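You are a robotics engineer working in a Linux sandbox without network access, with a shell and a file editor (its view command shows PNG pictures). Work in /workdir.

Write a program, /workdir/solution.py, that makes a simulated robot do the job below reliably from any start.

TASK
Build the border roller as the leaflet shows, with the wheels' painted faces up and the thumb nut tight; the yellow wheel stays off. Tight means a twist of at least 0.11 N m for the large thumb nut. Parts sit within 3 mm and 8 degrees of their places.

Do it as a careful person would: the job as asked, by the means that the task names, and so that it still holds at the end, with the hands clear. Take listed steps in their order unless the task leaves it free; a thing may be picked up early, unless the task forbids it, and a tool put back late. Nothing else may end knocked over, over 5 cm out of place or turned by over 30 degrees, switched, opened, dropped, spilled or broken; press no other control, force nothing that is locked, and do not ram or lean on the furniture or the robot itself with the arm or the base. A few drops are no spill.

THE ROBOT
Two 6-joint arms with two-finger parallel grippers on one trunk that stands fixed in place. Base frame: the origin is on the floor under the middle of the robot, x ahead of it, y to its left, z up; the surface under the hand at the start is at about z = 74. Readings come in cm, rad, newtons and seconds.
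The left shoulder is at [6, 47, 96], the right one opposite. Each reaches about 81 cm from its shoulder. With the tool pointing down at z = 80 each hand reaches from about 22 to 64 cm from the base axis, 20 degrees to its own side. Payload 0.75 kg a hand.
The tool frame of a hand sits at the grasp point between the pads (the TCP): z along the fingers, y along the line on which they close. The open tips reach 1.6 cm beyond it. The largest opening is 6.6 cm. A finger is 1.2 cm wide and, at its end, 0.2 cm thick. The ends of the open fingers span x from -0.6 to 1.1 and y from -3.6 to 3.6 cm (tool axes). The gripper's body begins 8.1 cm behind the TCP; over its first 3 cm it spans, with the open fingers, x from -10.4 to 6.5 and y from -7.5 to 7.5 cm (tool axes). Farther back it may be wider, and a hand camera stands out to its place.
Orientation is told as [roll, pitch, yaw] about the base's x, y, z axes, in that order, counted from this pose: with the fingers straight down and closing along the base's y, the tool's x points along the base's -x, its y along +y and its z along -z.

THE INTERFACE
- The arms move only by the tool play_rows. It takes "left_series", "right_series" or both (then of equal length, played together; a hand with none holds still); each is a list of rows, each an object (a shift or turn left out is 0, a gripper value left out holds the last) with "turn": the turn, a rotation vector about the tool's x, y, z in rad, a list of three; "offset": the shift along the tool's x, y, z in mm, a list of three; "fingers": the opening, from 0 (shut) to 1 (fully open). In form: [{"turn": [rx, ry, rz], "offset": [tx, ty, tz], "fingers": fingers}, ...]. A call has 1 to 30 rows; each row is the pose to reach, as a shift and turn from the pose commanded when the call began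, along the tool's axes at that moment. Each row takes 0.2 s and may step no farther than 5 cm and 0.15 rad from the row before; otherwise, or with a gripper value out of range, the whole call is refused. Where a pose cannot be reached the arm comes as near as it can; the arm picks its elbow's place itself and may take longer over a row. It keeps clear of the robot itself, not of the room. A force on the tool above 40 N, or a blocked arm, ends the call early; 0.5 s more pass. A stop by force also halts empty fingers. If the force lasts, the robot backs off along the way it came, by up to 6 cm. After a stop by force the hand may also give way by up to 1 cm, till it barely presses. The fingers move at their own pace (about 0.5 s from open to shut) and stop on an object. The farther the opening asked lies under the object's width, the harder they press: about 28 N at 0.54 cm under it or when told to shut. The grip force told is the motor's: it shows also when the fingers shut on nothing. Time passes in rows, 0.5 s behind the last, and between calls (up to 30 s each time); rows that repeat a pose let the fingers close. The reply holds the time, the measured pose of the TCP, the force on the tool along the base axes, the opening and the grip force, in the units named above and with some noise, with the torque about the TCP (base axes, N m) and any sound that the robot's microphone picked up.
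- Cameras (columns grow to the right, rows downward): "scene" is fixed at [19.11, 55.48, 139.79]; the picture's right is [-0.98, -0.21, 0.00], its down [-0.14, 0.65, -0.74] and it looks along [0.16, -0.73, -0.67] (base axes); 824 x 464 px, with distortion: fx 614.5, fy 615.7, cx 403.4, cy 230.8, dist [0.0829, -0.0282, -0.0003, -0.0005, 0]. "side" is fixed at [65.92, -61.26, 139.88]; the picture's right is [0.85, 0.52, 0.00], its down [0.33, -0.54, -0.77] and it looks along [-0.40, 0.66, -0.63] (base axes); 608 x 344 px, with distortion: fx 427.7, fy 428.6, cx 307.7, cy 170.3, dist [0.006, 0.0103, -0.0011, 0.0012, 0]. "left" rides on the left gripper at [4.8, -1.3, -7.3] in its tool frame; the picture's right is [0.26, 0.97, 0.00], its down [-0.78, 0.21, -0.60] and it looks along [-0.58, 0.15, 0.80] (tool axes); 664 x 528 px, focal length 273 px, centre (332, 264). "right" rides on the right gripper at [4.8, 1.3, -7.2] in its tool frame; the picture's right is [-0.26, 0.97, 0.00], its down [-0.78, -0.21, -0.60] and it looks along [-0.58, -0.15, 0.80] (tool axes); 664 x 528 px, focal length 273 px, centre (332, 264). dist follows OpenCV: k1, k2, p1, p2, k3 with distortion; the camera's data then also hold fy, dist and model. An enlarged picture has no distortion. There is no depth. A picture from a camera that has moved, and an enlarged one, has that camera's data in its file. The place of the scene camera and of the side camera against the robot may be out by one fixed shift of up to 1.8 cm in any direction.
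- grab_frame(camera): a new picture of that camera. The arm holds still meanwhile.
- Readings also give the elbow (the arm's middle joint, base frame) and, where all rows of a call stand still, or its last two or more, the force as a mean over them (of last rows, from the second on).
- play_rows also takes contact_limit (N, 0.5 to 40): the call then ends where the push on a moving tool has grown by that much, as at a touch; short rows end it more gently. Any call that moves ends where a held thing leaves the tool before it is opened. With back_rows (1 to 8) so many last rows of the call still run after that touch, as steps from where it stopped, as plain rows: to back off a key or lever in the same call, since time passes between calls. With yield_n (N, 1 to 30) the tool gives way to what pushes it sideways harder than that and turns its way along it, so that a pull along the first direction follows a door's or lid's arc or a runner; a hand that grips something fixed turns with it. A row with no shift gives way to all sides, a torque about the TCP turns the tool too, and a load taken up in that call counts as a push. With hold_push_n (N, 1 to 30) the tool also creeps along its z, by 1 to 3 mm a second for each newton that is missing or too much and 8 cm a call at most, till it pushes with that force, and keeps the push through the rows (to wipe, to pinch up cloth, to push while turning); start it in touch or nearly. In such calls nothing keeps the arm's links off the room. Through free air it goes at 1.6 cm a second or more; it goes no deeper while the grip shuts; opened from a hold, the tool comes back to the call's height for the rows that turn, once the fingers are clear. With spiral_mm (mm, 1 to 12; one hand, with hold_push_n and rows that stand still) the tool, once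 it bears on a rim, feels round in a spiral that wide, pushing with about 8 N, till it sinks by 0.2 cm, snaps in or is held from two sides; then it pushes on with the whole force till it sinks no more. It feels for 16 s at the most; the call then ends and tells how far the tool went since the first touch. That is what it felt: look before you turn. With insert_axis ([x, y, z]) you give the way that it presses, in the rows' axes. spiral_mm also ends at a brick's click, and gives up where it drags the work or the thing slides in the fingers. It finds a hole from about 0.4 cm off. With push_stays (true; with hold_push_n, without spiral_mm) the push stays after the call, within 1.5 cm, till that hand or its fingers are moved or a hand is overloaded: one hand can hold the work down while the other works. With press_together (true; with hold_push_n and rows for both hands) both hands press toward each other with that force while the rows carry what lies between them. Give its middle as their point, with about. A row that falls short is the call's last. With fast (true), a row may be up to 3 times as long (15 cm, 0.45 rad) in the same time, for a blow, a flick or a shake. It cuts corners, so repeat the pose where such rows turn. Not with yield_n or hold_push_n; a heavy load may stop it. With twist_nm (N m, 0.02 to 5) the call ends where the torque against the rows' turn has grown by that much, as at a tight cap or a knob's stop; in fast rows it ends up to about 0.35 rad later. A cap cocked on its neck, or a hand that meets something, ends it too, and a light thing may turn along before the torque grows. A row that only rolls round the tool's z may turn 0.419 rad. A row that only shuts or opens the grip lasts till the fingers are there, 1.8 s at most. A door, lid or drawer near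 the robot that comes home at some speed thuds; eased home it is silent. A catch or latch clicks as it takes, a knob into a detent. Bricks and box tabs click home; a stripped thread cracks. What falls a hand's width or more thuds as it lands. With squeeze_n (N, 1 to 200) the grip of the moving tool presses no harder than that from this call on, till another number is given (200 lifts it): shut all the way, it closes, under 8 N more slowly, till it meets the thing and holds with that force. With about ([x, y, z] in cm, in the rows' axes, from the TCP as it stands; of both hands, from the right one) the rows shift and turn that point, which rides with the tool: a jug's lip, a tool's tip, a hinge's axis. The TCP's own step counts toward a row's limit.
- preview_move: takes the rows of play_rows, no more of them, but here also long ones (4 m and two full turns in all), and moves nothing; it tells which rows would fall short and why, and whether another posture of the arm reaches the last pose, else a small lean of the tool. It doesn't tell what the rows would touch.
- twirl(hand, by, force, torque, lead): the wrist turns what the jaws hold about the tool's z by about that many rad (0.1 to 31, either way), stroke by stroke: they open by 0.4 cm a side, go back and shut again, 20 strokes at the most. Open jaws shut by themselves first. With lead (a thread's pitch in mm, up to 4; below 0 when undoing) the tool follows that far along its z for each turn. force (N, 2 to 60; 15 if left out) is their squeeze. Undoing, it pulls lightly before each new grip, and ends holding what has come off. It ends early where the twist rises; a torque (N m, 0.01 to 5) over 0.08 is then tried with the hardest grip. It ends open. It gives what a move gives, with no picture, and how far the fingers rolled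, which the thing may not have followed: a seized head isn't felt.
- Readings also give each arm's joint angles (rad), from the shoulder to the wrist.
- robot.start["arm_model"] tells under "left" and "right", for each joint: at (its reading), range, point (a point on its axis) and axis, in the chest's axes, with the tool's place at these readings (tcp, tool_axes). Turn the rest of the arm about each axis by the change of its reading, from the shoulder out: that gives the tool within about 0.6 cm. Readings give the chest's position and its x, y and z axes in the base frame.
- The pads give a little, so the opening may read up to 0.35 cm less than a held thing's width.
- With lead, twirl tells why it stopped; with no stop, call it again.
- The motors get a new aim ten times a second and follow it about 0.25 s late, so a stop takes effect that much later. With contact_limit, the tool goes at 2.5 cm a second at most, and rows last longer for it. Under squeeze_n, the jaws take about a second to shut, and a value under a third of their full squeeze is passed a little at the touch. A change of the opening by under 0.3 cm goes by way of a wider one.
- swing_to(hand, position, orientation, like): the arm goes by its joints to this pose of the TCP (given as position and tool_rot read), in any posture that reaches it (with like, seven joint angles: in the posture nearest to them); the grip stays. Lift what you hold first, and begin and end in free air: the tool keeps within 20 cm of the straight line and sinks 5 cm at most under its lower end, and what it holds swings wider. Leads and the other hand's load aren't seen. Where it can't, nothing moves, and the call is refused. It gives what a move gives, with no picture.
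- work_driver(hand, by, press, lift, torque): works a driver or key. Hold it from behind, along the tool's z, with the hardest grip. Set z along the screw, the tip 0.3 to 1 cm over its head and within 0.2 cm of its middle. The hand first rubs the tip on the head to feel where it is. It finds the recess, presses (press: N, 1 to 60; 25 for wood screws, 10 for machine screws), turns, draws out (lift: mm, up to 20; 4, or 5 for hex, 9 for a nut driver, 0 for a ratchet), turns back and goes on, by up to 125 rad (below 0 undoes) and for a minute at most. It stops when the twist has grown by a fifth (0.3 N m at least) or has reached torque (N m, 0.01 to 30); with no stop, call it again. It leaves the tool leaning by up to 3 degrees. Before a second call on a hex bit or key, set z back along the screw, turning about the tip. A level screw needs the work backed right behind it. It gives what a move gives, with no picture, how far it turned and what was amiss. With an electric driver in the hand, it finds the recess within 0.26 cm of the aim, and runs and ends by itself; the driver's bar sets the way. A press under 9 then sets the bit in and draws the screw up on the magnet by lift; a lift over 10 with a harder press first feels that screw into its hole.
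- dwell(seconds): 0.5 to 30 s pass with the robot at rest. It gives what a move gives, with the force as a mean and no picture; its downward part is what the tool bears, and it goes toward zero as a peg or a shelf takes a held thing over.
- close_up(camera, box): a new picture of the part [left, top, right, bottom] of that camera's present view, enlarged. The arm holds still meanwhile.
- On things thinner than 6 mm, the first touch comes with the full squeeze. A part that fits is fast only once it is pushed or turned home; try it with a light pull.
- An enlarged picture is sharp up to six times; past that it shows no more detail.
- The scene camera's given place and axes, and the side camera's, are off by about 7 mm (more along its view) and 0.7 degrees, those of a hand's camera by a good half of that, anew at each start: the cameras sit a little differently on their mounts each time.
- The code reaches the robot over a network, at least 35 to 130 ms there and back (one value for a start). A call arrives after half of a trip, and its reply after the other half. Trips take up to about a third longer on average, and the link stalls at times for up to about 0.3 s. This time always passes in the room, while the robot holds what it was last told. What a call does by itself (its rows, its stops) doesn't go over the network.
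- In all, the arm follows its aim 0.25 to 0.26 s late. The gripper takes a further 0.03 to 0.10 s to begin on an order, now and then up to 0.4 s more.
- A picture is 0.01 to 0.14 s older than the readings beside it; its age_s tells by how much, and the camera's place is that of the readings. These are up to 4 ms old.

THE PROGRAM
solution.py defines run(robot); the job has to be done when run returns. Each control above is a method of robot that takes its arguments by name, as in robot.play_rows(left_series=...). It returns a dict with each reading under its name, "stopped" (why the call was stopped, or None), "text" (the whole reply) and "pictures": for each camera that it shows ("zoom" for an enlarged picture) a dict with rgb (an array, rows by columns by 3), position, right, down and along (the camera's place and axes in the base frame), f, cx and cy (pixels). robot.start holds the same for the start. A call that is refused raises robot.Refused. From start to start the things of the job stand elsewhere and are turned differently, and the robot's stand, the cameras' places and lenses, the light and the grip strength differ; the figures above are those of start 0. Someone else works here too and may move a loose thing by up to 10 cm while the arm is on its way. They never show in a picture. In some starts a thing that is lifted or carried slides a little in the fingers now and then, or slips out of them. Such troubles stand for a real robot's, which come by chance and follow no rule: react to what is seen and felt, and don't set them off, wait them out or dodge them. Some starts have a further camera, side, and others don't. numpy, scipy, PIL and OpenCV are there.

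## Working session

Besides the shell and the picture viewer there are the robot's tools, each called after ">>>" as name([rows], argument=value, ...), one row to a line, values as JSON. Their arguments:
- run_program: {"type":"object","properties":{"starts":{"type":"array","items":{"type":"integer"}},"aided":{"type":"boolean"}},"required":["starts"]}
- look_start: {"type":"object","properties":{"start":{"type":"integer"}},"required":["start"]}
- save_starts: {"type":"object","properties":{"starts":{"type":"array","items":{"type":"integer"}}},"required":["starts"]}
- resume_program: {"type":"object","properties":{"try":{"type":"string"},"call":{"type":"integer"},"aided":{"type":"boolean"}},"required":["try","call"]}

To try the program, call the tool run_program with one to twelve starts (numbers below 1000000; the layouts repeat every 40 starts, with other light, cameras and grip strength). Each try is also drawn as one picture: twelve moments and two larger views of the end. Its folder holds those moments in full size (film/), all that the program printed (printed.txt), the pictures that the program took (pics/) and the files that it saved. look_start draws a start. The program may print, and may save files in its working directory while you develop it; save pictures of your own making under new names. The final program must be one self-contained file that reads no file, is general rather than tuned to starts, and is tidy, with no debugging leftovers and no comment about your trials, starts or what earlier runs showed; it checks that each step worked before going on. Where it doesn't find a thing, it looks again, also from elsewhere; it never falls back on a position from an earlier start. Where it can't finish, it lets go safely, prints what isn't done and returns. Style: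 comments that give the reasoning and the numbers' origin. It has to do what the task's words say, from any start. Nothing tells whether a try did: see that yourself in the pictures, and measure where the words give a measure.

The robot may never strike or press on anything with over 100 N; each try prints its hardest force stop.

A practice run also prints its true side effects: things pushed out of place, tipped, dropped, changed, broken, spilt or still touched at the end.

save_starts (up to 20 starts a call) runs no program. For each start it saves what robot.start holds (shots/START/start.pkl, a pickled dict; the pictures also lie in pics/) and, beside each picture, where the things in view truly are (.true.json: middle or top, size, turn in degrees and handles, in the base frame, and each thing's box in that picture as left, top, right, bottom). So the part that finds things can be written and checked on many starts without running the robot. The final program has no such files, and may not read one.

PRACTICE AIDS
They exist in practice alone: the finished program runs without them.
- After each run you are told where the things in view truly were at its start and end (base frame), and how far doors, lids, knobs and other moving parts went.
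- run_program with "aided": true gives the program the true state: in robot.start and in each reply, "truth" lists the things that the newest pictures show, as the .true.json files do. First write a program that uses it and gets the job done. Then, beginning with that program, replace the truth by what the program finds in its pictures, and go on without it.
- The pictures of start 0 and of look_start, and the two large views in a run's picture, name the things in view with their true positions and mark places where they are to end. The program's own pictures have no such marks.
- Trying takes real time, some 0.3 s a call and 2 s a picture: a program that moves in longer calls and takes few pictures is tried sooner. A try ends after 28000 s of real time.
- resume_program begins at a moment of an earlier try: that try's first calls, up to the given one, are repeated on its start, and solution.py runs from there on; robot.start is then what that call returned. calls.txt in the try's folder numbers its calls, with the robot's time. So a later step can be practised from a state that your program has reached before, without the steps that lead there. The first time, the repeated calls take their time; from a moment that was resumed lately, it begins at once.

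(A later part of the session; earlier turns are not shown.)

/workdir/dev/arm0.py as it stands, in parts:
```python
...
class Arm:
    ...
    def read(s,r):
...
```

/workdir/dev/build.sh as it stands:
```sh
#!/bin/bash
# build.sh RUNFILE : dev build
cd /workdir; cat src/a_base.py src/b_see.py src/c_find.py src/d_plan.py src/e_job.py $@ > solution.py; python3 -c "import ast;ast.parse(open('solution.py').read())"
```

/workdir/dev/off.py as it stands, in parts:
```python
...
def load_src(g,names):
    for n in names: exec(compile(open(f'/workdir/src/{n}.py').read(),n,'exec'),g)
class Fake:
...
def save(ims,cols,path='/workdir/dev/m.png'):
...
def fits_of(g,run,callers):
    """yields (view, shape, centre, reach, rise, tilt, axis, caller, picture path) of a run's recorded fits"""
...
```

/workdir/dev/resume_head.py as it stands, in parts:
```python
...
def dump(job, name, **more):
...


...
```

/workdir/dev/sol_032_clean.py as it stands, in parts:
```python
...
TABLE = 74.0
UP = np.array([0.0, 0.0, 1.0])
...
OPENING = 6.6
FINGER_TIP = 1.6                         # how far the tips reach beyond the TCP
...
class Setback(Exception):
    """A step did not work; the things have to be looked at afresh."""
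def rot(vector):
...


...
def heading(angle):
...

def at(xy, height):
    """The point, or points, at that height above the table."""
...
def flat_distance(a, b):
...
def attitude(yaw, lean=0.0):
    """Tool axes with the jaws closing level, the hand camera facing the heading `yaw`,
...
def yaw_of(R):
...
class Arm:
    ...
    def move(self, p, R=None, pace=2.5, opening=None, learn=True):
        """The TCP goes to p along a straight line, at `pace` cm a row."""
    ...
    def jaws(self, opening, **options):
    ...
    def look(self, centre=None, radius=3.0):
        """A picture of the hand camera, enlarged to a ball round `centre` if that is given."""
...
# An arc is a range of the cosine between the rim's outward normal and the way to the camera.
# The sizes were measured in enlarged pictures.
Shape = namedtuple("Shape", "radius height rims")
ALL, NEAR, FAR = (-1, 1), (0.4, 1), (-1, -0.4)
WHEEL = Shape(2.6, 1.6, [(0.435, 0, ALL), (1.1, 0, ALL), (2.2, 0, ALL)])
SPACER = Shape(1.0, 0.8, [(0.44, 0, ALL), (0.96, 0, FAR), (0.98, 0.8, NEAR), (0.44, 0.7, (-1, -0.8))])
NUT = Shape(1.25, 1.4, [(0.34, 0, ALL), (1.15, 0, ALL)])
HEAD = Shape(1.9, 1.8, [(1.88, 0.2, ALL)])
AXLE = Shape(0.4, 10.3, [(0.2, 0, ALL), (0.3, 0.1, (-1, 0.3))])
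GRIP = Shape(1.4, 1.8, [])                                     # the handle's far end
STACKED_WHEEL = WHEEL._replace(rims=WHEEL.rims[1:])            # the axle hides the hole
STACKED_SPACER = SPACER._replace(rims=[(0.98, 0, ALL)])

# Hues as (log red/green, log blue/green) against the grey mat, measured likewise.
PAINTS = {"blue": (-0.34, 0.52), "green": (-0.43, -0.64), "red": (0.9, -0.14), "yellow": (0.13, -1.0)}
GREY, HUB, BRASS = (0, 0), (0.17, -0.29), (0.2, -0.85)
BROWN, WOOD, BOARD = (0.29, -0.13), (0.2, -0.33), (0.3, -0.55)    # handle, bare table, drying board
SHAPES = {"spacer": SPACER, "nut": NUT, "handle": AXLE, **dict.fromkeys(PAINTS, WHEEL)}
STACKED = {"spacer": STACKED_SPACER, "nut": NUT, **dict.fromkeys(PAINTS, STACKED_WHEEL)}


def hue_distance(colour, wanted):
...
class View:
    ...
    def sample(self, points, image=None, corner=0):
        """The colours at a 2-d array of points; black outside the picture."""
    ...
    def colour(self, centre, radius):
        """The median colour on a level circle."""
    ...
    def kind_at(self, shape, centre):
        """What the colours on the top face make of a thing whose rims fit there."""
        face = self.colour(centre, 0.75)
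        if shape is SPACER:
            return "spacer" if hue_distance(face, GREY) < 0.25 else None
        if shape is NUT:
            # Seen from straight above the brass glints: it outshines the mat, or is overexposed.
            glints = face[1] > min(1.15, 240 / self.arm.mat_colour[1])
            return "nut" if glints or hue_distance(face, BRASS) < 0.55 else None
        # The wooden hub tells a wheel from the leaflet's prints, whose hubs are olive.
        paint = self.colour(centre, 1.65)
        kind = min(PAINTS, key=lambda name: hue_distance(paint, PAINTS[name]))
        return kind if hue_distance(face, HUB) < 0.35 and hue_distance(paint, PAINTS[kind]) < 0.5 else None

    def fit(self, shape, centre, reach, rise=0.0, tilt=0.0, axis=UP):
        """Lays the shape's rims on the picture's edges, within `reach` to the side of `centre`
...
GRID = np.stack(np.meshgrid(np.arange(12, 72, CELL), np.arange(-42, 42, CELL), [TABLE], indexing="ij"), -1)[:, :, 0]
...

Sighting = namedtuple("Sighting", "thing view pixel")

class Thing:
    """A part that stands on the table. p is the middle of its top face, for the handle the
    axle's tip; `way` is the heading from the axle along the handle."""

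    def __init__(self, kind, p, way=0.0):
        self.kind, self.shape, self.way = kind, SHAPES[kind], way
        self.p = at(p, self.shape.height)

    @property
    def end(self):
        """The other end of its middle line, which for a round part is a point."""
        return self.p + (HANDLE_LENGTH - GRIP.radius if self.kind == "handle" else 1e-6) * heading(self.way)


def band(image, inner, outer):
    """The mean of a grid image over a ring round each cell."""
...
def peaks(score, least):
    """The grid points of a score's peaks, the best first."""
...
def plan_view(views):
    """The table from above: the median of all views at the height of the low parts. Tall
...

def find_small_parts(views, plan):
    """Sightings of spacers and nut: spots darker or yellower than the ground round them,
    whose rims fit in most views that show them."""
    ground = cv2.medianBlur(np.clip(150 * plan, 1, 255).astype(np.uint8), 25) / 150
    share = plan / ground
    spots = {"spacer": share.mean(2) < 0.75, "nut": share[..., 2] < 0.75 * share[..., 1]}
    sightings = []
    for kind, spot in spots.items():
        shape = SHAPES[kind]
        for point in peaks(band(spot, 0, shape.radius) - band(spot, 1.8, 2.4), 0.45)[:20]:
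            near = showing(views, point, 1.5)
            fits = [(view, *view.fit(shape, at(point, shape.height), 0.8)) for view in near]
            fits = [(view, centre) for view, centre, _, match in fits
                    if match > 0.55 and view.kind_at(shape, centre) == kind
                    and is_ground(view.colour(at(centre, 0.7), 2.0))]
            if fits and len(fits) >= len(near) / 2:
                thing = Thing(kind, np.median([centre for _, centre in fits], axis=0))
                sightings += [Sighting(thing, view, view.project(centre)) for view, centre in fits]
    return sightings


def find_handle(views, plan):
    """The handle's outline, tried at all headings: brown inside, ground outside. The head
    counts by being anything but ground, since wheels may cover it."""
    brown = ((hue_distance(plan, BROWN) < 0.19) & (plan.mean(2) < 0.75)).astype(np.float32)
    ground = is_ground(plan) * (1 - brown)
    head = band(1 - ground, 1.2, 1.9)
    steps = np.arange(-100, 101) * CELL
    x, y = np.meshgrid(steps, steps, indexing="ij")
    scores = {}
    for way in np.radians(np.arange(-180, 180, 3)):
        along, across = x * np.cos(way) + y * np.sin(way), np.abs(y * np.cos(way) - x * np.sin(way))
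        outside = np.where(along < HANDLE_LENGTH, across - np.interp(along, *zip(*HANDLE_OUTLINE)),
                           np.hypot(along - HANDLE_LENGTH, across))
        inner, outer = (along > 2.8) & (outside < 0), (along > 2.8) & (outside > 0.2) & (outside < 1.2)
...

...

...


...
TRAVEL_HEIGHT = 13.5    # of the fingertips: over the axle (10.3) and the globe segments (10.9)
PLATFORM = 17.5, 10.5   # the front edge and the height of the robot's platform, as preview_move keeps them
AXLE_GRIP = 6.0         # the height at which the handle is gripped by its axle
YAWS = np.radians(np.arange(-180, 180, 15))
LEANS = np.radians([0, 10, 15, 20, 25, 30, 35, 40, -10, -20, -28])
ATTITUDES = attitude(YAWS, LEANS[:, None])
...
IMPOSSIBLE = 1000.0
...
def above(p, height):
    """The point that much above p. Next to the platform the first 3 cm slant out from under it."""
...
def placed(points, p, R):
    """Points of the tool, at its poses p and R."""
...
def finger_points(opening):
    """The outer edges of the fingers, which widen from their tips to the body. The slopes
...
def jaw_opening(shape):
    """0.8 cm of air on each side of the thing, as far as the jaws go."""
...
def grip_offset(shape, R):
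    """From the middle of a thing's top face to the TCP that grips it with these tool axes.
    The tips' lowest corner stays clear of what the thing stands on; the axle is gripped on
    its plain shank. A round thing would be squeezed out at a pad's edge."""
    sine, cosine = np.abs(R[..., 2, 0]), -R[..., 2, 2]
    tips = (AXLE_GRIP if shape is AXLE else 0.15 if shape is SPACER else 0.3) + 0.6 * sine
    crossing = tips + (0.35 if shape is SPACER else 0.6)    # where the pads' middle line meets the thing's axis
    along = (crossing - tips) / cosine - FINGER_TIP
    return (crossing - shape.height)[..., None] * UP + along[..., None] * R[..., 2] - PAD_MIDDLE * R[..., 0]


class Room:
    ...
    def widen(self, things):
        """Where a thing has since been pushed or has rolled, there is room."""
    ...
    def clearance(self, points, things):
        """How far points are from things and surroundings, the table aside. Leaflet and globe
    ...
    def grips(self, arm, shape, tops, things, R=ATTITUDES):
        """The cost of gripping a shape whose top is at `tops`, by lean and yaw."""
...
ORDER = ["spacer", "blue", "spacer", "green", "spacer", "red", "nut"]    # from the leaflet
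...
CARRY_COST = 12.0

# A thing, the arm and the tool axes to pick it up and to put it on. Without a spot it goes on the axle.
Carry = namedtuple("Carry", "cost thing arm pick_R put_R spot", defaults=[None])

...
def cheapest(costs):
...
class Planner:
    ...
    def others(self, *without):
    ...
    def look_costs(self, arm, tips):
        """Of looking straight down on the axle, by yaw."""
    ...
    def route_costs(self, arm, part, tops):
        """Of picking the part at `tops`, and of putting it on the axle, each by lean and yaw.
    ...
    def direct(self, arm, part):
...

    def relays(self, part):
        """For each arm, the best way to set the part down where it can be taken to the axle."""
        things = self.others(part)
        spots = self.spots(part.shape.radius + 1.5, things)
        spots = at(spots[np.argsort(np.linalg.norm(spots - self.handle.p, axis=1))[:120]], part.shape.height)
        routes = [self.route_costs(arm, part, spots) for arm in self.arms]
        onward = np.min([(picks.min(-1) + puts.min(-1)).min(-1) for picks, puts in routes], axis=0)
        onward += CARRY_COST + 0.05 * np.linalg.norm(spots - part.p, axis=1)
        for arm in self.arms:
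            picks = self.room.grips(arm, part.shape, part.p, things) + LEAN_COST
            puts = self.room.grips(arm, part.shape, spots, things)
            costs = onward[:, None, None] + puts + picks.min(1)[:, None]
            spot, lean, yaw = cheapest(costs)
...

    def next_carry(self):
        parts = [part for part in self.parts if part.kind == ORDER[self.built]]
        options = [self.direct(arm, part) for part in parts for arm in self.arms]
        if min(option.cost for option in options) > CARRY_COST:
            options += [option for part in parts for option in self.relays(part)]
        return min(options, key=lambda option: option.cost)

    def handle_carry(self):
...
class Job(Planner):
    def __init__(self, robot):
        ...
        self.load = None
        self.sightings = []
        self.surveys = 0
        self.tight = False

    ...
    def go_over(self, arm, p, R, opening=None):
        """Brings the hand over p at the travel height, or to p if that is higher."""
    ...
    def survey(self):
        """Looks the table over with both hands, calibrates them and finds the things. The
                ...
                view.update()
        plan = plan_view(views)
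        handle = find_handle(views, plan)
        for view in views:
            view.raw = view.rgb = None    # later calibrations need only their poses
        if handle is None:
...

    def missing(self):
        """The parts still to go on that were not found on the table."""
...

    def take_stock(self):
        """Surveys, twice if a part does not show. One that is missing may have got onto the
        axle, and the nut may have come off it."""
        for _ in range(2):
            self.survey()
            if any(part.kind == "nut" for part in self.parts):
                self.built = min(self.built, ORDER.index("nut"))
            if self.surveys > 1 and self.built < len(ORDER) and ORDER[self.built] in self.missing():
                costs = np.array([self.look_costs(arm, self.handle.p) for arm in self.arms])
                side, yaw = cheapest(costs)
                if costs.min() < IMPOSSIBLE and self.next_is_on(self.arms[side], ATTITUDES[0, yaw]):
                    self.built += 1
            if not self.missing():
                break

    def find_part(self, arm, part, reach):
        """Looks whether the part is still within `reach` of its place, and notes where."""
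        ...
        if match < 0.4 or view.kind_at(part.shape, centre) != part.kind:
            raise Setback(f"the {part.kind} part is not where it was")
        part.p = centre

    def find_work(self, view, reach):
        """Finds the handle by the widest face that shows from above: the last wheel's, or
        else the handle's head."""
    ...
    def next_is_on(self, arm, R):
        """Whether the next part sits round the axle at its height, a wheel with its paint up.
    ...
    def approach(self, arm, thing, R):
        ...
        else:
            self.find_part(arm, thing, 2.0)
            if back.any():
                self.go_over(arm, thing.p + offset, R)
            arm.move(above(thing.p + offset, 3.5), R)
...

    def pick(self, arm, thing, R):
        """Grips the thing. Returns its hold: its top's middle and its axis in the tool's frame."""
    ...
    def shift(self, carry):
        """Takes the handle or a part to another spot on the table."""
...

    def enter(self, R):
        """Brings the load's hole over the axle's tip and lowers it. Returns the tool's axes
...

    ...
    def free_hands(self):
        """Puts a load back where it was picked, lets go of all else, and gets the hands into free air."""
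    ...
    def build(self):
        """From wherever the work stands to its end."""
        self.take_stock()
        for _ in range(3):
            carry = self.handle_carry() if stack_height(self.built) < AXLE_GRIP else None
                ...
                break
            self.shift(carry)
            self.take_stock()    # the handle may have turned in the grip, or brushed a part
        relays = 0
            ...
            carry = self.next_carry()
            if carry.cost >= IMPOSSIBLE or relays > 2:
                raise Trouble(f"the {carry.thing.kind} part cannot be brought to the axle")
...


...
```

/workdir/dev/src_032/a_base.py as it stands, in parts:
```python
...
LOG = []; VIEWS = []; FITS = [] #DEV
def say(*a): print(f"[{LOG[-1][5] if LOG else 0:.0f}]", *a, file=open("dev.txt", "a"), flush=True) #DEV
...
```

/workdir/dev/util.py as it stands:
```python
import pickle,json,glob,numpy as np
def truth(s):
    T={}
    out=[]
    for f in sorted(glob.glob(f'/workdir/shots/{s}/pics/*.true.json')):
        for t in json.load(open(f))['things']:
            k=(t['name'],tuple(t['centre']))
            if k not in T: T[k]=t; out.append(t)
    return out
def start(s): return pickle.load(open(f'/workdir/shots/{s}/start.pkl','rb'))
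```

View /workdir/dev/m.png

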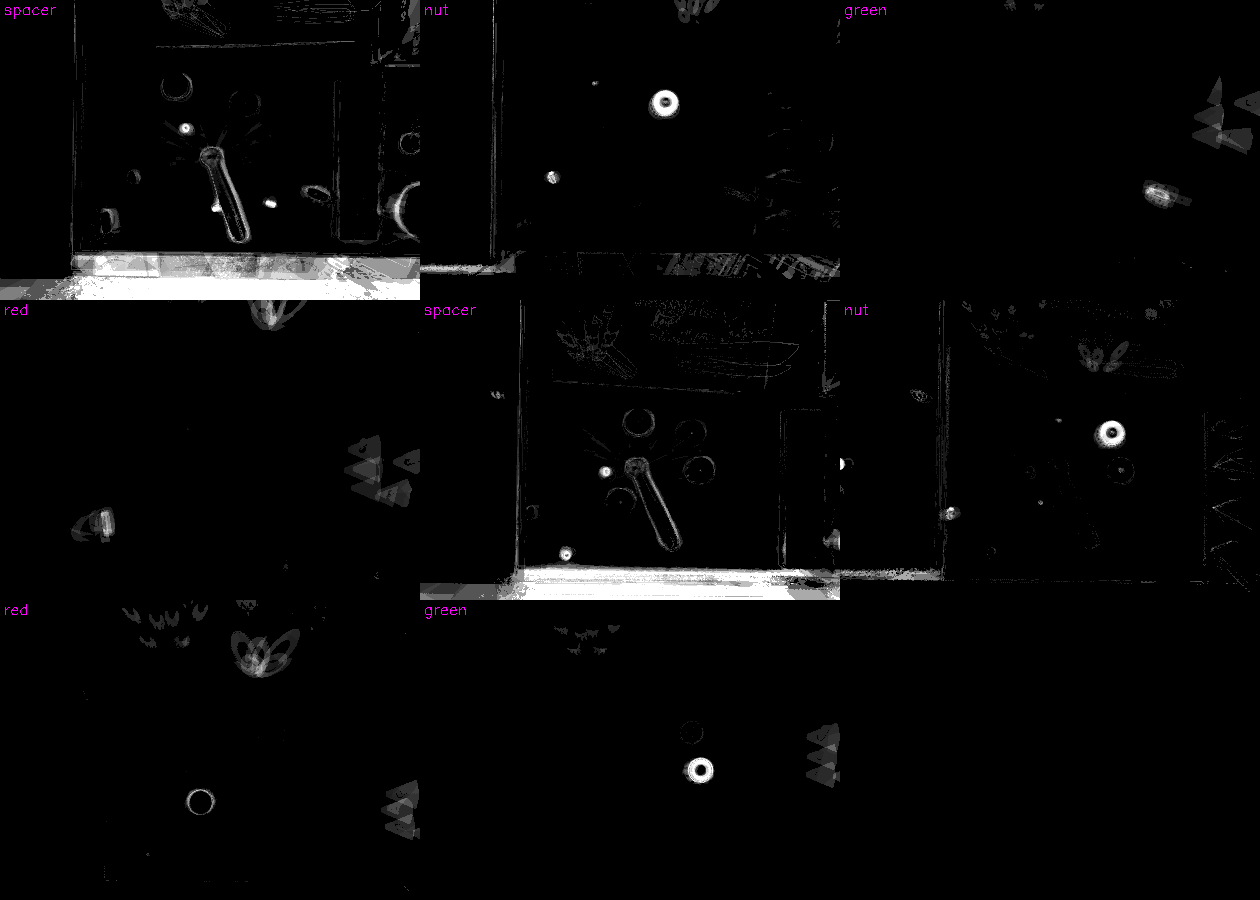

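```bash
cd /workdir; cat > dev/ed.py <<'EOF'
def sub(f,a,b):
    f='/workdir/src/'+{'a':'a_base','b':'b_see','c':'c_find','d':'d_plan','e':'e_job'}[f]+'.py'
    s=open(f).read(); assert s.count(a)==1,(f,a,s.count(a)); open(f,'w').write(s.replace(a,b))
EOF
cd dev; python3 - <<'EOF'
from ed import sub
sub('b','''# The sizes were measured in enlarged pictures.
Shape = namedtuple("Shape", "radius height rims")
''','''# The sizes were measured in enlarged pictures. It is gripped with the fingertips `tips` above
# what it stands on, and the pads' middle line meeting its axis `bite` above them.
Shape = namedtuple("Shape", "radius height rims tips bite", defaults=[0.3, 0.6])
''')
sub('b','''(0.44, 0.7, (-1, -0.8))])''','''(0.44, 0.7, (-1, -0.8))], 0.15, 0.35)''')
sub('b','''(0.3, 0.1, (-1, 0.3))])''','''(0.3, 0.1, (-1, 0.3))], 6.0)    # gripped on its plain shank''')
sub('b','''STACKED_SPACER = SPACER._replace(rims=[(0.98, 0, ALL)])
''','''STACKED_SPACER = SPACER._replace(rims=[(0.98, 0, ALL)])
FLIPPED_WHEEL = WHEEL._replace(rims=[(0.5, 0, ALL), (2.45, 0, ALL)])
FLIPPED_NUT = Shape(1.25, 1.4, [(0.4, 0, ALL), (0.62, 0, ALL), (1.15, 0.45, ALL)], 0.15, 0.35)
''')
sub('b','''STACKED = {"spacer": STACKED_SPACER, "nut": NUT, **dict.fromkeys(PAINTS, STACKED_WHEEL)}
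''','''STACKED = {"spacer": STACKED_SPACER, "nut": NUT, **dict.fromkeys(PAINTS, STACKED_WHEEL)}
FLIPPED = {"nut": FLIPPED_NUT, **dict.fromkeys(PAINTS, FLIPPED_WHEEL)}    # a spacer may lie either way
''')
sub('b','''        if shape is NUT:
''','''        if shape in (NUT, FLIPPED_NUT):
''')
sub('b','''        paint = self.colour(centre, 1.65)
''','''        paint = self.colour(centre, 2.53 if shape is FLIPPED_WHEEL else 1.65)
''')
sub('c','''    axle's tip; `way` is the heading from the axle along the handle."""

    def __init__(self, kind, p, way=0.0):
        self.kind, self.shape, self.way = kind, SHAPES[kind], way
        self.p = at(p, self.shape.height)
''','''    axle's tip; `way` is the heading from the axle along the handle. `axis` is where the face
    that belongs on top looks."""

    def __init__(self, kind, p, way=0.0, axis=UP):
        self.kind, self.way, self.axis = kind, way, axis
        self.upright, self.flipped = axis[2] > 0, axis[2] < 0
        self.shape = FLIPPED[kind] if self.flipped else SHAPES[kind]
        if axis[2] == 0:
            radius = self.shape.radius
            self.shape = Shape(self.shape.height / 2 if BY_FACES else radius, 2 * radius, [], radius - 0.5, 0.5)
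        self.p = at(p, self.shape.height)
''')
sub('c','''Sighting = namedtuple''','''BY_FACES = True #DEV
Sighting = namedtuple''')
sub('c','''def find_small_parts(views, plan):
    """Sightings of spacers and nut: spots darker or yellower than the ground round them,
    whose rims fit in most views that show them."""
    ground = cv2.medianBlur(np.clip(150 * plan, 1, 255).astype(np.uint8), 25) / 150
    share = plan / ground
    spots = {"spacer": share.mean(2) < 0.75, "nut": share[..., 2] < 0.75 * share[..., 1]}
    sightings = []
    for kind, spot in spots.items():
        shape = SHAPES[kind]
''','''def ground_of(plan):
    """The plan view without what is smaller than about 3 cm."""
    return cv2.medianBlur(np.clip(150 * plan, 1, 255).astype(np.uint8), 25) / 150


def stands_out(kind, colour, ground, darkness=0.75):
    """Where a part may be: a spacer is darker than the ground, the nut yellower, a wheel painted."""
    share = colour / ground
    if kind == "spacer":
        return (share.mean(-1) < darkness) & (hue_distance(colour, BROWN) > 0.12)
    return share[..., 2] < 0.75 * share[..., 1] if kind == "nut" else hue_distance(colour, PAINTS[kind]) < 0.4


def find_small_parts(views, plan):
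    """Sightings of spacers and nut: spots whose rims fit in most views that show them."""
    sightings = []
    for kind in ("spacer", "nut"):
        shape, spot = SHAPES[kind], stands_out(kind, plan, ground_of(plan))
''')
sub('c','''def find_handle(views, plan):''','''def find_leads(views, plan, kind):
    """Points where many views show a spot of the part's size and colour, whichever way it lies."""
    radius, level, ground = SHAPES[kind].radius, GRID + UP, ground_of(plan)
    shown = np.array([view.sample(level, view.arm.clear) > 0.99 for view in views])
    spots = np.array([stands_out(kind, view.sample(level), ground, 0.6) for view in views])
    votes = (spots & shown).sum(0) / np.maximum(shown.sum(0), 3)
    return peaks(band(votes, 0, radius + 0.3) - 2 * band(votes, radius + 1.2, radius + 2), 0.15 / radius)


def find_lying(view, kind, point):
    """The part, however it lies, in a view from straight above that point. None if it isn't there."""
    flat = [Thing(kind, point, axis=axis) for axis in ([UP, -UP] if kind in FLIPPED else [UP])]
    fits = [(part, *view.fit(part.shape, part.p, 2.0)) for part in flat]
    say("  flat?", [(round(f[3], 2), view.kind_at(f[0].shape, f[1])) for f in fits]) #DEV
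    part, centre, _, match = max(fits, key=lambda fit: fit[3])
    if match > 0.55 and view.kind_at(part.shape, centre) == kind:
        part.p = centre
        return part

    # On its edge, it shows as a rectangle of its diameter by its thickness.
    shape = SHAPES[kind]
    steps = np.arange(-1, 1, 0.01) * (shape.radius + 2.5)
    plane = at(point, shape.radius) + np.stack(np.meshgrid(steps, steps, [0]), -1)[:, :, 0]
    patch = view.sample(plane)
    spot = stands_out(kind, patch, np.median(patch, axis=(0, 1)), 0.6)
    blobs, count = ndimage.label(ndimage.binary_closing(ndimage.binary_opening(spot, iterations=2), iterations=4))
    for number in range(1, count + 1):
        points = plane[blobs == number][:, :2].astype(np.float32)
        middle, sides, degrees = cv2.minAreaRect(points)
        if max(sides) > 1: say("  blob", np.array(middle) - point[:2], np.round(sides, 2), round(degrees)) #DEV
        if abs(max(sides) / shape.radius - 2) < 0.3 and 0.6 < min(sides) / shape.height < 1.6:
            axis = heading(np.radians(degrees + 90 * (sides[0] > sides[1])))
            # The nut's bulk lies at its top. A wheel's top is not told from here.
            return Thing(kind, middle, axis=axis if axis[:2] @ (points.mean(0) - middle) > 0 else -axis)
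    return None


def find_handle(views, plan):''')
sub('d','''AXLE_GRIP = 6.0         # the height at which the handle is gripped by its axle
''','')
sub('d','''    The tips' lowest corner stays clear of what the thing stands on; the axle is gripped on
    its plain shank. A round thing would be squeezed out at a pad's edge."""
    sine, cosine = np.abs(R[..., 2, 0]), -R[..., 2, 2]
    tips = (AXLE_GRIP if shape is AXLE else 0.15 if shape is SPACER else 0.3) + 0.6 * sine
    crossing = tips + (0.35 if shape is SPACER else 0.6)    # where the pads' middle line meets the thing's axis
    along = (crossing - tips) / cosine - FINGER_TIP
''','''    The tips' lowest corner stays clear of what the thing stands on. A round thing would be
    squeezed out at a pad's edge."""
    sine, cosine = np.abs(R[..., 2, 0]), -R[..., 2, 2]
    crossing = shape.tips + 0.6 * sine + shape.bite
    along = shape.bite / cosine - FINGER_TIP
''')
sub('e','AXLE_GRIP','AXLE.tips')
sub('d','''# A thing, the arm and the tool axes''','''# A part is turned over in two steps, since the hand only leans from -40 to about 55 degrees
# without touching the table: a right angle onto its edge, then so far that it falls flat.
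STEEP = attitude(YAWS, np.radians([-32, -39, 51])[:, None])
LAY_DOWN = np.radians(50)

# A thing, the arm and the tool axes''')
sub('d','''    def relays(self, part):
        """For each arm, the best way to set the part down where it can be taken to the axle."""
        things = self.others(part)
        spots = self.spots(part.shape.radius + 1.5, things)
        spots = at(spots[np.argsort(np.linalg.norm(spots - self.handle.p, axis=1))[:120]], part.shape.height)
        routes = [self.route_costs(arm, part, spots) for arm in self.arms]
        onward = np.min([(picks.min(-1) + puts.min(-1)).min(-1) for picks, puts in routes], axis=0)
''','''    def relays(self, part):
        """For each arm, the best way to set the part down where it can be taken to the axle,
        or else be turned over."""
        things = self.others(part)
        spots = self.spots(part.shape.radius + 1.5, things)
        spots = at(spots[np.argsort(np.linalg.norm(spots - self.handle.p, axis=1))[:120]], part.shape.height)
        if part.flipped:
            onward = np.min([self.room.grips(arm, part.shape, spots, things, STEEP) for arm in self.arms], (0, 2, 3))
        else:
            routes = [self.route_costs(arm, part, spots) for arm in self.arms]
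            onward = np.min([(picks.min(-1) + puts.min(-1)).min(-1) for picks, puts in routes], axis=0)
''')
sub('d','''    def next_carry(self):
        parts = [part for part in self.parts if part.kind == ORDER[self.built]]
        options = [self.direct(arm, part) for part in parts for arm in self.arms]
        if min(option.cost for option in options) > CARRY_COST:
            options += [option for part in parts for option in self.relays(part)]
        return min(options, key=lambda option: option.cost)
''','''    def tippings(self, arm, part):
        """Ways to tip a part that has tumbled. Their spot is where its middle is let go."""
        things, flat = self.others(part), SHAPES[part.kind]
        spots = self.spots(flat.radius + 3, things)
        spots = spots[np.argsort(np.linalg.norm(spots - self.handle.p, axis=1))[:150]]
        way = np.arctan2(part.axis[1], part.axis[0]) + np.pi / 2 * BY_FACES
        picks = STEEP if part.flipped else attitude(way + np.array([0, np.pi]), np.radians([[0], [15], [30], [-15], [-28]]))
        costs = self.room.grips(arm, part.shape, part.p, things, picks) + (0 if part.flipped else 20 * picks[..., 2, 0] ** 2)
        if not part.flipped: picks, costs = picks.reshape(-1, 1, 3, 3), costs.reshape(-1, 1)
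        for R, cost in zip(picks[range(len(picks)), costs.argmin(1)], costs.min(1)):
            turn = rot(-np.sign(R[2, 0]) * np.pi / 2 * R[:, 1] if part.flipped else LAY_DOWN * np.cross(part.axis, UP))
            to_tcp = turn @ (grip_offset(part.shape, R) + part.shape.height / 2 * UP)
            level = abs((turn @ part.axis)[2])
            opening = jaw_opening(part.shape)
            height = 0.1 + max(flat.radius * np.sqrt(1 - level ** 2) + flat.height / 2 * level,
                               -placed(finger_points(opening), to_tcp, turn @ R)[:, 2].min())
            swings, middles = rot(YAWS[:, None] * UP), at(spots, height)
            puts = self.room.cost(arm, middles[:, None] + swings @ to_tcp, swings @ turn @ R, opening, things)
            puts += 0.05 * np.linalg.norm(spots - self.handle.p, axis=1)[:, None]
            spot, swing = cheapest(puts)
            yield Carry(cost + puts.min(), part, arm, R, swings[swing] @ turn @ R, middles[spot], True)

    def overhead(self, point):
        """How a hand camera gets straight above the point, the fingertips at the travel height."""
        R = ATTITUDES[LEANS < 0]
        places = [at(point, TRAVEL_HEIGHT + 10) - R @ arm.mount_p for arm in self.arms]
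        costs = np.array([self.room.cost(arm, p, R, OPENING, []) for arm, p in zip(self.arms, places)])
        side, lean, yaw = cheapest(costs)
        return costs.min(), self.arms[side], places[side][lean, yaw], R[lean, yaw]

    def next_carry(self):
        parts = [part for part in self.parts if part.kind == ORDER[self.built]]
        tumbled = [part for part in parts if not part.upright][:1]
        if tumbled:
            options = [option for arm in self.arms for option in self.tippings(arm, *tumbled)]
            parts = [part for part in tumbled if part.flipped]
        else:
            options = [self.direct(arm, part) for part in parts for arm in self.arms]
        if min(option.cost for option in options) > CARRY_COST:
            options += [option for part in parts for option in self.relays(part)]
        return min(options, key=lambda option: option.cost)
''')
sub('d','''"cost thing arm pick_R put_R spot", defaults=[None])''','''"cost thing arm pick_R put_R spot tips", defaults=[None, False])''')
sub('e','''        plan = plan_view(views)
        handle = find_handle(views, plan)
''','''        plan = plan_view(views)
        handle = find_handle(views, plan)
        self.leads = find_leads(views, plan, ORDER[self.built]) if self.built < len(ORDER) else []
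''')
sub('e','''        self.sightings = []
''','''        self.sightings = []
        self.leads = []                 # where the next part may be if it has tumbled
''')
sub('e','''    def take_stock(self):
        """Surveys, twice if a part does not show. One that is missing may have got onto the
        axle, and the nut may have come off it."""
        for _ in range(2):
            self.survey()
            if any(part.kind == "nut" for part in self.parts):
                self.built = min(self.built, ORDER.index("nut"))
            if self.surveys > 1 and self.built < len(ORDER) and ORDER[self.built] in self.missing():
                costs = np.array([self.look_costs(arm, self.handle.p) for arm in self.arms])
                side, yaw = cheapest(costs)
                if costs.min() < IMPOSSIBLE and self.next_is_on(self.arms[side], ATTITUDES[0, yaw]):
                    self.built += 1
            if not self.missing():
                break
''','''    def take_stock(self, wary=False):
        """Surveys, twice if a part does not show. After a mishap the next part may have got
        onto the axle or have tumbled, and the nut may have come off."""
        for _ in range(2):
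            self.survey()
            if any(part.kind == "nut" for part in self.parts):
                self.built = min(self.built, ORDER.index("nut"))
            if wary and self.built < len(ORDER):
                self.search(ORDER[self.built])
            if not self.missing():
                break

    def search(self, kind):
        """Looks closely at the parts of that kind, and if one is lacking, at the axle and the leads."""
        for part in [part for part in self.parts if part.kind == kind]:
            self.parts.remove(part)
            self.examine(kind, part.p)
        if kind in self.missing():
            costs = np.array([self.look_costs(arm, self.handle.p) for arm in self.arms])
            side, yaw = cheapest(costs)
            if costs.min() < IMPOSSIBLE and self.next_is_on(self.arms[side], ATTITUDES[0, yaw]):
                self.built += 1
                return
        leads = [p for p in self.leads if self.room.clearance(p + UP, self.others()) > -1
                 and all(flat_distance(p, thing.p) > thing.shape.radius + 0.5 for thing in self.others())]
        say("  leads", [p[:2].round(1).tolist() for p in leads]) #DEV
        for point in leads[:6]:
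            if kind in self.missing():
                self.examine(kind, point)

    def examine(self, kind, point):
        """Looks straight down on the point. Notes and returns the part that lies there, if any."""
        cost, arm, p, R = self.overhead(point)
        if cost >= IMPOSSIBLE:
            return None
        self.go_over(arm, p, R, OPENING)
        part = find_lying(arm.look(at(point, 1), SHAPES[kind].radius + 4), kind, point)
        say("  examined", kind, point[:2], "->", part and (part.p[:2], part.axis)) #DEV
        if part and all(flat_distance(part.p, other.p) > 1 for other in self.parts):
            self.parts.append(part)
            self.room.widen([part])
            return part
        return None
''')
sub('e','''            raise Setback(f"the {part.kind} part is not where it was")
        part.p = centre
''','''            raise Setback(f"the {part.kind} part is not where it was")
        if part.shape is NUT and view.fit(FLIPPED_NUT, centre, 0.3)[2] > match:
            raise Setback("the nut seems to lie upside down")
        part.p = centre
''')
sub('e','''        else:
            self.find_part(arm, thing, 2.0)
''','''        elif not thing.shape.rims:    # on its edge, and just examined
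            self.go_over(arm, thing.p + offset, R)
            arm.move(above(thing.p + offset, 4.5), R)
        else:
            self.find_part(arm, thing, 2.0)
''')
sub('e','''    def enter(self, R):''','''    def tip(self, carry):
        """Stands a part on its edge or lays it down, and looks how it lies then."""
        say("TIP to", carry.spot - TABLE * UP, np.degrees(yaw_of(carry.put_R)).round(), carry.put_R[2], "cost", round(carry.cost)) #DEV
        arm, part, R = carry.arm, carry.thing, carry.put_R
        top, up = self.pick(arm, part, carry.pick_R)
        axis = R @ arm.R.T @ part.axis
        p = carry.spot - R @ (top - part.shape.height / 2 * up)
        self.go_over(arm, p, R)
        for height in (2.0, 0.8):
            arm.move(above(p, height), R)
        arm.move(p, R, learn=False)
        say("  tipped", 10 * (arm.p - p)) #DEV
        self.load = None
        arm.jaws(jaw_opening(part.shape))
        arm.move(p - 2 * R[:, 2], R)
        self.parts.remove(part)
        found = self.examine(part.kind, carry.spot)
        if found is None:
            raise Setback(f"the {part.kind} part did not stay where it was put")
        if part.flipped and not found.shape.rims and found.axis @ axis < 0:
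            found.axis = -found.axis

    def enter(self, R):''')
sub('e','''        self.take_stock()
        for _ in range(3):''','''        self.take_stock(wary=self.surveys > 0)
        for _ in range(3):''')
sub('e','''                self.take_stock()
            if not any''','''                self.take_stock(wary=True)
            if not any''')
sub('e','relays > 2:','relays > 7:')
sub('e','''                self.shift(carry)
                relays += 1''','''                (self.tip if carry.tips else self.shift)(carry)
                relays += 1''')
EOF
cat > exp8.py <<'EOF'

def run(robot):
    """tips parts the wrong way and back"""
    global BY_FACES
    job = Job(robot)
    job.free_hands()
    job.take_stock()
    names = {"spacer": "black spacer", "nut": "large thumb nut", "blue": "blue wave wheel", "green": "green tree wheel", "red": "red hill wheel"}
    def truth(kind, p):
        T = robot.grab_frame(camera="scene")["truth"]; VIEWS.append(None)
        T = T["things"] if isinstance(T, dict) else T
        T = [t for t in T if t["name"] == names[kind]]
        t = min(T, key=lambda t: flat_distance(t["centre"], p)) if T else None
        return t and (t["centre"], t["yaw"], t["tilt"])
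    try:
      for kind in ("nut", "green", "spacer"):
        part = min((p for p in job.parts if p.kind == kind), key=lambda p: flat_distance(p.p, (35, 0)))
        job.parts.remove(part); part = job.examine(kind, part.p)
        for n in range(8):
            if part is None: break
            BY_FACES = n % 4 < 2 if kind != "green" else n % 8 < 4
            BY_FACES = n < 4
            # pretend that what lies flat is upside down
            was = part.axis
            if part.axis[2]:
                part.axis, part.flipped, part.upright = -UP, True, False
            else:
                job.parts.remove(part); part = Thing(kind, part.p, axis=part.axis); job.parts.append(part)
            options = [o for arm in job.arms for o in job.tippings(arm, part)]
            carry = min(options, key=lambda o: o.cost)
            if carry.cost > 60 and part.flipped:
                job.shift(min(job.relays(part), key=lambda o: o.cost))
                carry = min([o for arm in job.arms for o in job.tippings(arm, part)], key=lambda o: o.cost)
            if carry.cost > 500: print(kind, "impossible"); break
            try:
                job.tip(carry); part = job.parts[-1]
                print(kind, n, "faces" if BY_FACES else "across", "cost", round(carry.cost), "moved", round(flat_distance(part.p, carry.spot), 1), part.p[:2], part.axis, truth(kind, part.p), flush=True)
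            except Setback as s:
                job.free_hands(); t = truth(kind, carry.spot); print(kind, n, s, carry.spot, t, flush=True)
                if part in job.parts: job.parts.remove(part)
                part = t and job.examine(kind, np.array(t[0]))
    finally:
        pickle.dump((LOG, VIEWS, FITS), open("log.pkl", "wb"))
EOF
./build.sh dev/exp8.py
```

```text
(no output)
```

>>> run_program(starts=[19], aided=true)

```text
start 19: the program ran to its end; ended at 329 s after 205 calls; force stops 0; side effects: none; picture: runs/033_start19/film.png
truly, at the start (base frame, cm): roller handle middle [32.4, -3.2, 79.1], turned -160.0 degrees; black spacer middle [32.3, -12.4, 74.4], turned 8.0 degrees; blue wave wheel middle [54.3, 7.1, 74.8], turned -87.0 degrees; black spacer middle [31.0, 9.1, 74.4], turned 136.0 degrees; green tree wheel middle [40.4, -15.3, 74.8], turned 5.0 degrees; black spacer middle [45.7, 5.0, 74.4], turned -97.0 degrees; red hill wheel middle [25.4, 19.4, 74.8], turned 67.0 degrees; large thumb nut middle [36.4, 10.7, 74.7], turned 116.0 degrees; red globe segment middle [35.6, -30.3, 79.9], turned -90.0 degrees; blue globe segment middle [27.4, -30.3, 79.9], turned -90.0 degrees; yellow road wheel middle [50.7, -7.0, 74.8], turned -129.0 degrees; green globe segment middle [43.8, -30.3, 79.9], turned -90.0 degrees; drying board middle [39.7, -30.0, 74.9], turned -90.0 degrees; purple globe segment middle [52.0, -30.3, 79.9], turned -90.0 degrees; globe pillar middle [43.2, -40.5, 84.0], turned -180.0 degrees; south cap middle [29.7, -43.0, 79.3], turned -90.0 degrees
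truly, at the end (base frame, cm): roller handle middle [32.4, -3.2, 79.1], turned -160.0 degrees; black spacer middle [32.3, -12.4, 74.4], turned 8.0 degrees; blue wave wheel middle [54.3, 7.1, 74.8], turned -87.0 degrees; black spacer middle [37.5, 6.5, 74.9], turned 60.0 degrees; green tree wheel middle [41.2, 10.3, 74.8], turned -47.0 degrees; black spacer middle [45.7, 5.0, 74.4], turned -97.0 degrees; red hill wheel middle [25.4, 19.4, 74.8], turned 67.0 degrees; large thumb nut middle [41.4, 2.9, 75.2], turned 6.0 degrees; yellow road wheel middle [50.7, -7.0, 74.8], turned -129.0 degrees; blue globe segment middle [27.4, -30.3, 79.9], turned -90.0 degrees; red globe segment middle [35.6, -30.3, 79.9], turned -90.0 degrees; green globe segment middle [43.8, -30.3, 79.9], turned -90.0 degrees; south cap middle [29.7, -43.0, 79.3], turned -90.0 degrees; globe pillar middle [43.2, -40.5, 84.0], turned -180.0 degrees; drying board middle [39.7, -30.0, 74.9], turned -90.0 degrees; leaflet middle [72.6, -8.0, 87.3], turned -88.0 degrees
nut 0 the nut part is not where it was [42.   10.   75.35] ([28.3, 13.1, 74.7], 116.0, 0)
nut 1 faces cost 3 moved 1.9 [43.36  8.73] [0. 0. 1.] ([42.7, 9.0, 74.7], 36.0, 0)
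nut 2 faces cost 3 moved 0.2 [42.1   9.87] [ 0.87 -0.49 -0.  ] ([41.4, 10.1, 75.2], -119.0, 90)
nut 3 faces cost 5 moved 0.7 [40.43  8.6 ] [0. 0. 1.] ([39.7, 8.8, 74.7], 80.0, 180)
nut 4 the left arm did not arrive (stopped in row 7 (left hand): the held thing left the tool; the commanded pose is now the measured one) [42.   10.   75.35] ([41.4, 2.9, 75.2], 6.0, 90)
nut impossible
green 0 faces cost 3 moved 0.5 [33.48 15.98] [0.7  0.72 0.  ] ([32.7, 16.2, 76.6], -44.0, 90)
green 1 faces cost 1 moved 0.2 [41.84 10.09] [-0. -0. -1.] ([41.2, 10.3, 74.8], -47.0, 180)
green 2 the green part is not where it was [42.  10.  76.7] ([41.2, 10.3, 74.8], -47.0, 180)
spacer 0 faces cost 3 moved 0.4 [38.3   6.26] [ 0.86 -0.51 -0.  ] ([37.5, 6.5, 74.9], 60.0, 90)
spacer impossible
```

```bash
cd /workdir; cut -c1-200 runs/033_start19/dev.txt | tail -n +4; cat > dev/ex.py <<'EOF'
"""ex.py RUN... : montage of the examine pictures"""
from off import *
import cv2
load_src(globals(),['a_base','b_see'])
ims=[]
for run in sys.argv[1:]:
    last=None
    for v,shape,c,reach,rise,tilt,axis,caller,pic in fits_of(globals(),run,['<listcomp>','find_lying']):
        if reach==2.0 and pic!=last:
            last=pic;im=cv2.resize(v.raw,(300,300),interpolation=cv2.INTER_AREA);cv2.putText(im,pic.split('/')[-1][:3],(3,14),0,.5,(255,0,255));ims.append(im)
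save(ims,5)
EOF
cd dev; python3 ex.py 033_start19
```

```text
[72]   flat? [(0.92, 'nut'), (0.34, 'nut')]
[72]   examined nut [37.17 10.51] -> (array([37.15, 10.58]), array([0., 0., 1.]))
[72] TIP to [42.   10.    1.35] -30.0 [-0.78  0.   -0.63] cost 3
[72] PICK nut [37.15 10.58] left 45.0 -39.0
[77]   find nut [-0.37 -0.36] 0.94 nut
[79]   find nut [ 5.38 -3.74] 0.02 None
[89]   flat? [(0.85, 'nut'), (0.36, 'nut')]
[89]   examined nut [28.3 13.1] -> (array([29.13, 13.05]), array([0., 0., 1.]))
[89] TIP to [42.   10.    1.35] -30.0 [-0.78 -0.   -0.63] cost 3
[89] PICK nut [29.13 13.05] left 30.0 -39.0
[95]   find nut [-0.79 -0.53] 0.93 nut
[97]   find nut [-0.18 -0.04] 0.93 nut
[100]   closing [-0.07 -0.54 -0.36]
[102]   grip 2.38
[113]   tipped [0.06 0.33 1.18]
[122]   flat? [(0.91, 'nut'), (0.34, 'nut')]
[122]   examined nut [42. 10.] -> (array([43.36,  8.73]), array([0., 0., 1.]))
[122] TIP to [42.   10.    1.35] -30.0 [-0.78  0.   -0.63] cost 3
[122] PICK nut [43.36  8.73] left 45.0 -39.0
[124]   find nut [-0.14 -0.4 ] 0.93 nut
[126]   find nut [-0.21 -0.13] 0.94 nut
[132]   closing [ 0.46 -1.03  1.15]
[134]   grip 2.34
[145]   tipped [-0.01 -0.53  0.43]
[154]   flat? [(0.3, 'nut'), (0.25, None)]
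[154]   blob [ 0.1  -0.13] [2.53 1.45] 61
[154]   examined nut [42. 10.] -> (array([42.1 ,  9.87]), array([-0.87,  0.49,  0.  ]))
[154] TIP to [40.    8.    1.85] -29.0 [ 0.17 -0.77 -0.62] cost 5
[154] PICK nut [42.1   9.87] left 61.0 -15.0
[166]   closing [-0.23 -0.39  0.62]
[168]   grip 1.37
[178]   tipped [ 0.53  0.27 -0.05]
[185]   flat? [(0.85, 'nut'), (0.33, 'nut')]
[185]   examined nut [40.  8.] -> (array([40.43,  8.6 ]), array([0., 0., 1.]))
[185] TIP to [42.   10.    1.35] -30.0 [-0.78  0.   -0.63] cost 3
[185] PICK nut [40.43  8.6 ] left 45.0 -39.0
[189]   find nut [ 0.2  -0.54] 0.89 nut
[191]   find nut [-0.44  0.14] 0.82 nut
[194]   closing [-0.02  0.28  0.65]
[196]   grip 2.32
[198] STOPPED stopped in row 7 (left hand): the held thing left the tool; the commanded pose is now the measured one [40.86  9.06 88.95] 0.0 [-4.7, 2.8, -0.1] []
[202]   flat? [(0.3, 'nut'), (0.33, 'nut')]
[202]   blob [-0.17 -1.99] [0.22 1.14] 63
[202]   blob [ 0.63 -0.26] [2.53 1.47] 4
[202]   examined nut [41.4  2.9] -> (array([42.03,  2.64]), array([ 0.08, -1.  , -0.  ]))
[212]   flat? [(0.88, 'green'), (0.69, 'green')]
[212]   examined green [ 40.91 -15.44] -> (array([ 40.95, -15.4 ]), array([0., 0., 1.]))
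[212] TIP to [34.  16.   2.7] 45.0 [-0.78 -0.   -0.63] cost 3
[212] PICK green [ 40.95 -15.4 ] right 165.0 -39.0
[220]   find green [-1.7  -1.33] 0.85 green
[222]   find green [0.84 0.25] 0.88 green
[225]   closing [0.62 0.12 0.55]
[227]   grip 4.97
[238]   tipped [-1.22  1.05  0.01]
[248]   flat? [(0.19, None), (0.22, None)]
[248]   blob [-0.52 -0.02] [1.69 5.06] 46
[248]   examined green [34. 16.] -> (array([33.48, 15.98]), array([0.7 , 0.72, 0.  ]))
[248] TIP to [42.   10.    2.38] -119.0 [ 0.    0.77 -0.64] cost 1
[248] PICK green [33.48 15.98] left -44.0 0.0
[259]   closing [ 0.16 -0.1   0.57]
[260]   grip 1.57
[270]   tipped [1.12 0.26 1.01]
[282]   flat? [(0.51, None), (0.78, 'green')]
[282]   examined green [42. 10.] -> (array([41.84, 10.09]), array([-0., -0., -1.]))
[282] TIP to [42.  10.   2.7] -60.0 [-0.85  0.   -0.53] cost 2
[282] PICK green [41.84 10.09] left 45.0 -32.0
[285]   find green [ 0.35 -0.56] 0.8 green
[287]   find green [0.05 0.31] 0.82 None
[293]   flat? [(0.49, None), (0.77, None)]
[293]   blob [-0.95 -1.63] [0.37 2.14] 42
[293]   blob [ 2.41 -1.52] [2.05 0.39] 52
[293]   blob [-1.15  1.05] [1.96 0.37] 55
[293]   blob [2.23 1.33] [0.39 2.2 ] 44
[293]   examined green [41.2 10.3] -> None
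[296]   flat? [(0.59, 'spacer')]
[296]   examined spacer [31.76  9.  ] -> (array([31.75,  8.99]), array([0., 0., 1.]))
[296] TIP to [38.   6.   1.1] -30.0 [-0.78  0.   -0.63] cost 3
[296] PICK spacer [31.75  8.99] left 45.0 -39.0
[303]   find spacer [-0.5   0.05] 0.7 spacer
[305]   find spacer [-0.59 -0.37] 0.67 spacer
[308]   closing [ 0.38  0.33 -0.91]
[310]   grip 1.9
[320]   tipped [-0.06  0.27 -0.54]
[328]   flat? [(0.29, 'spacer')]
[328]   blob [0.3  0.26] [1.97 1.02] 60
[328]   examined spacer [38.  6.] -> (array([38.3 ,  6.26]), array([-0.86,  0.51,  0.  ]))
```

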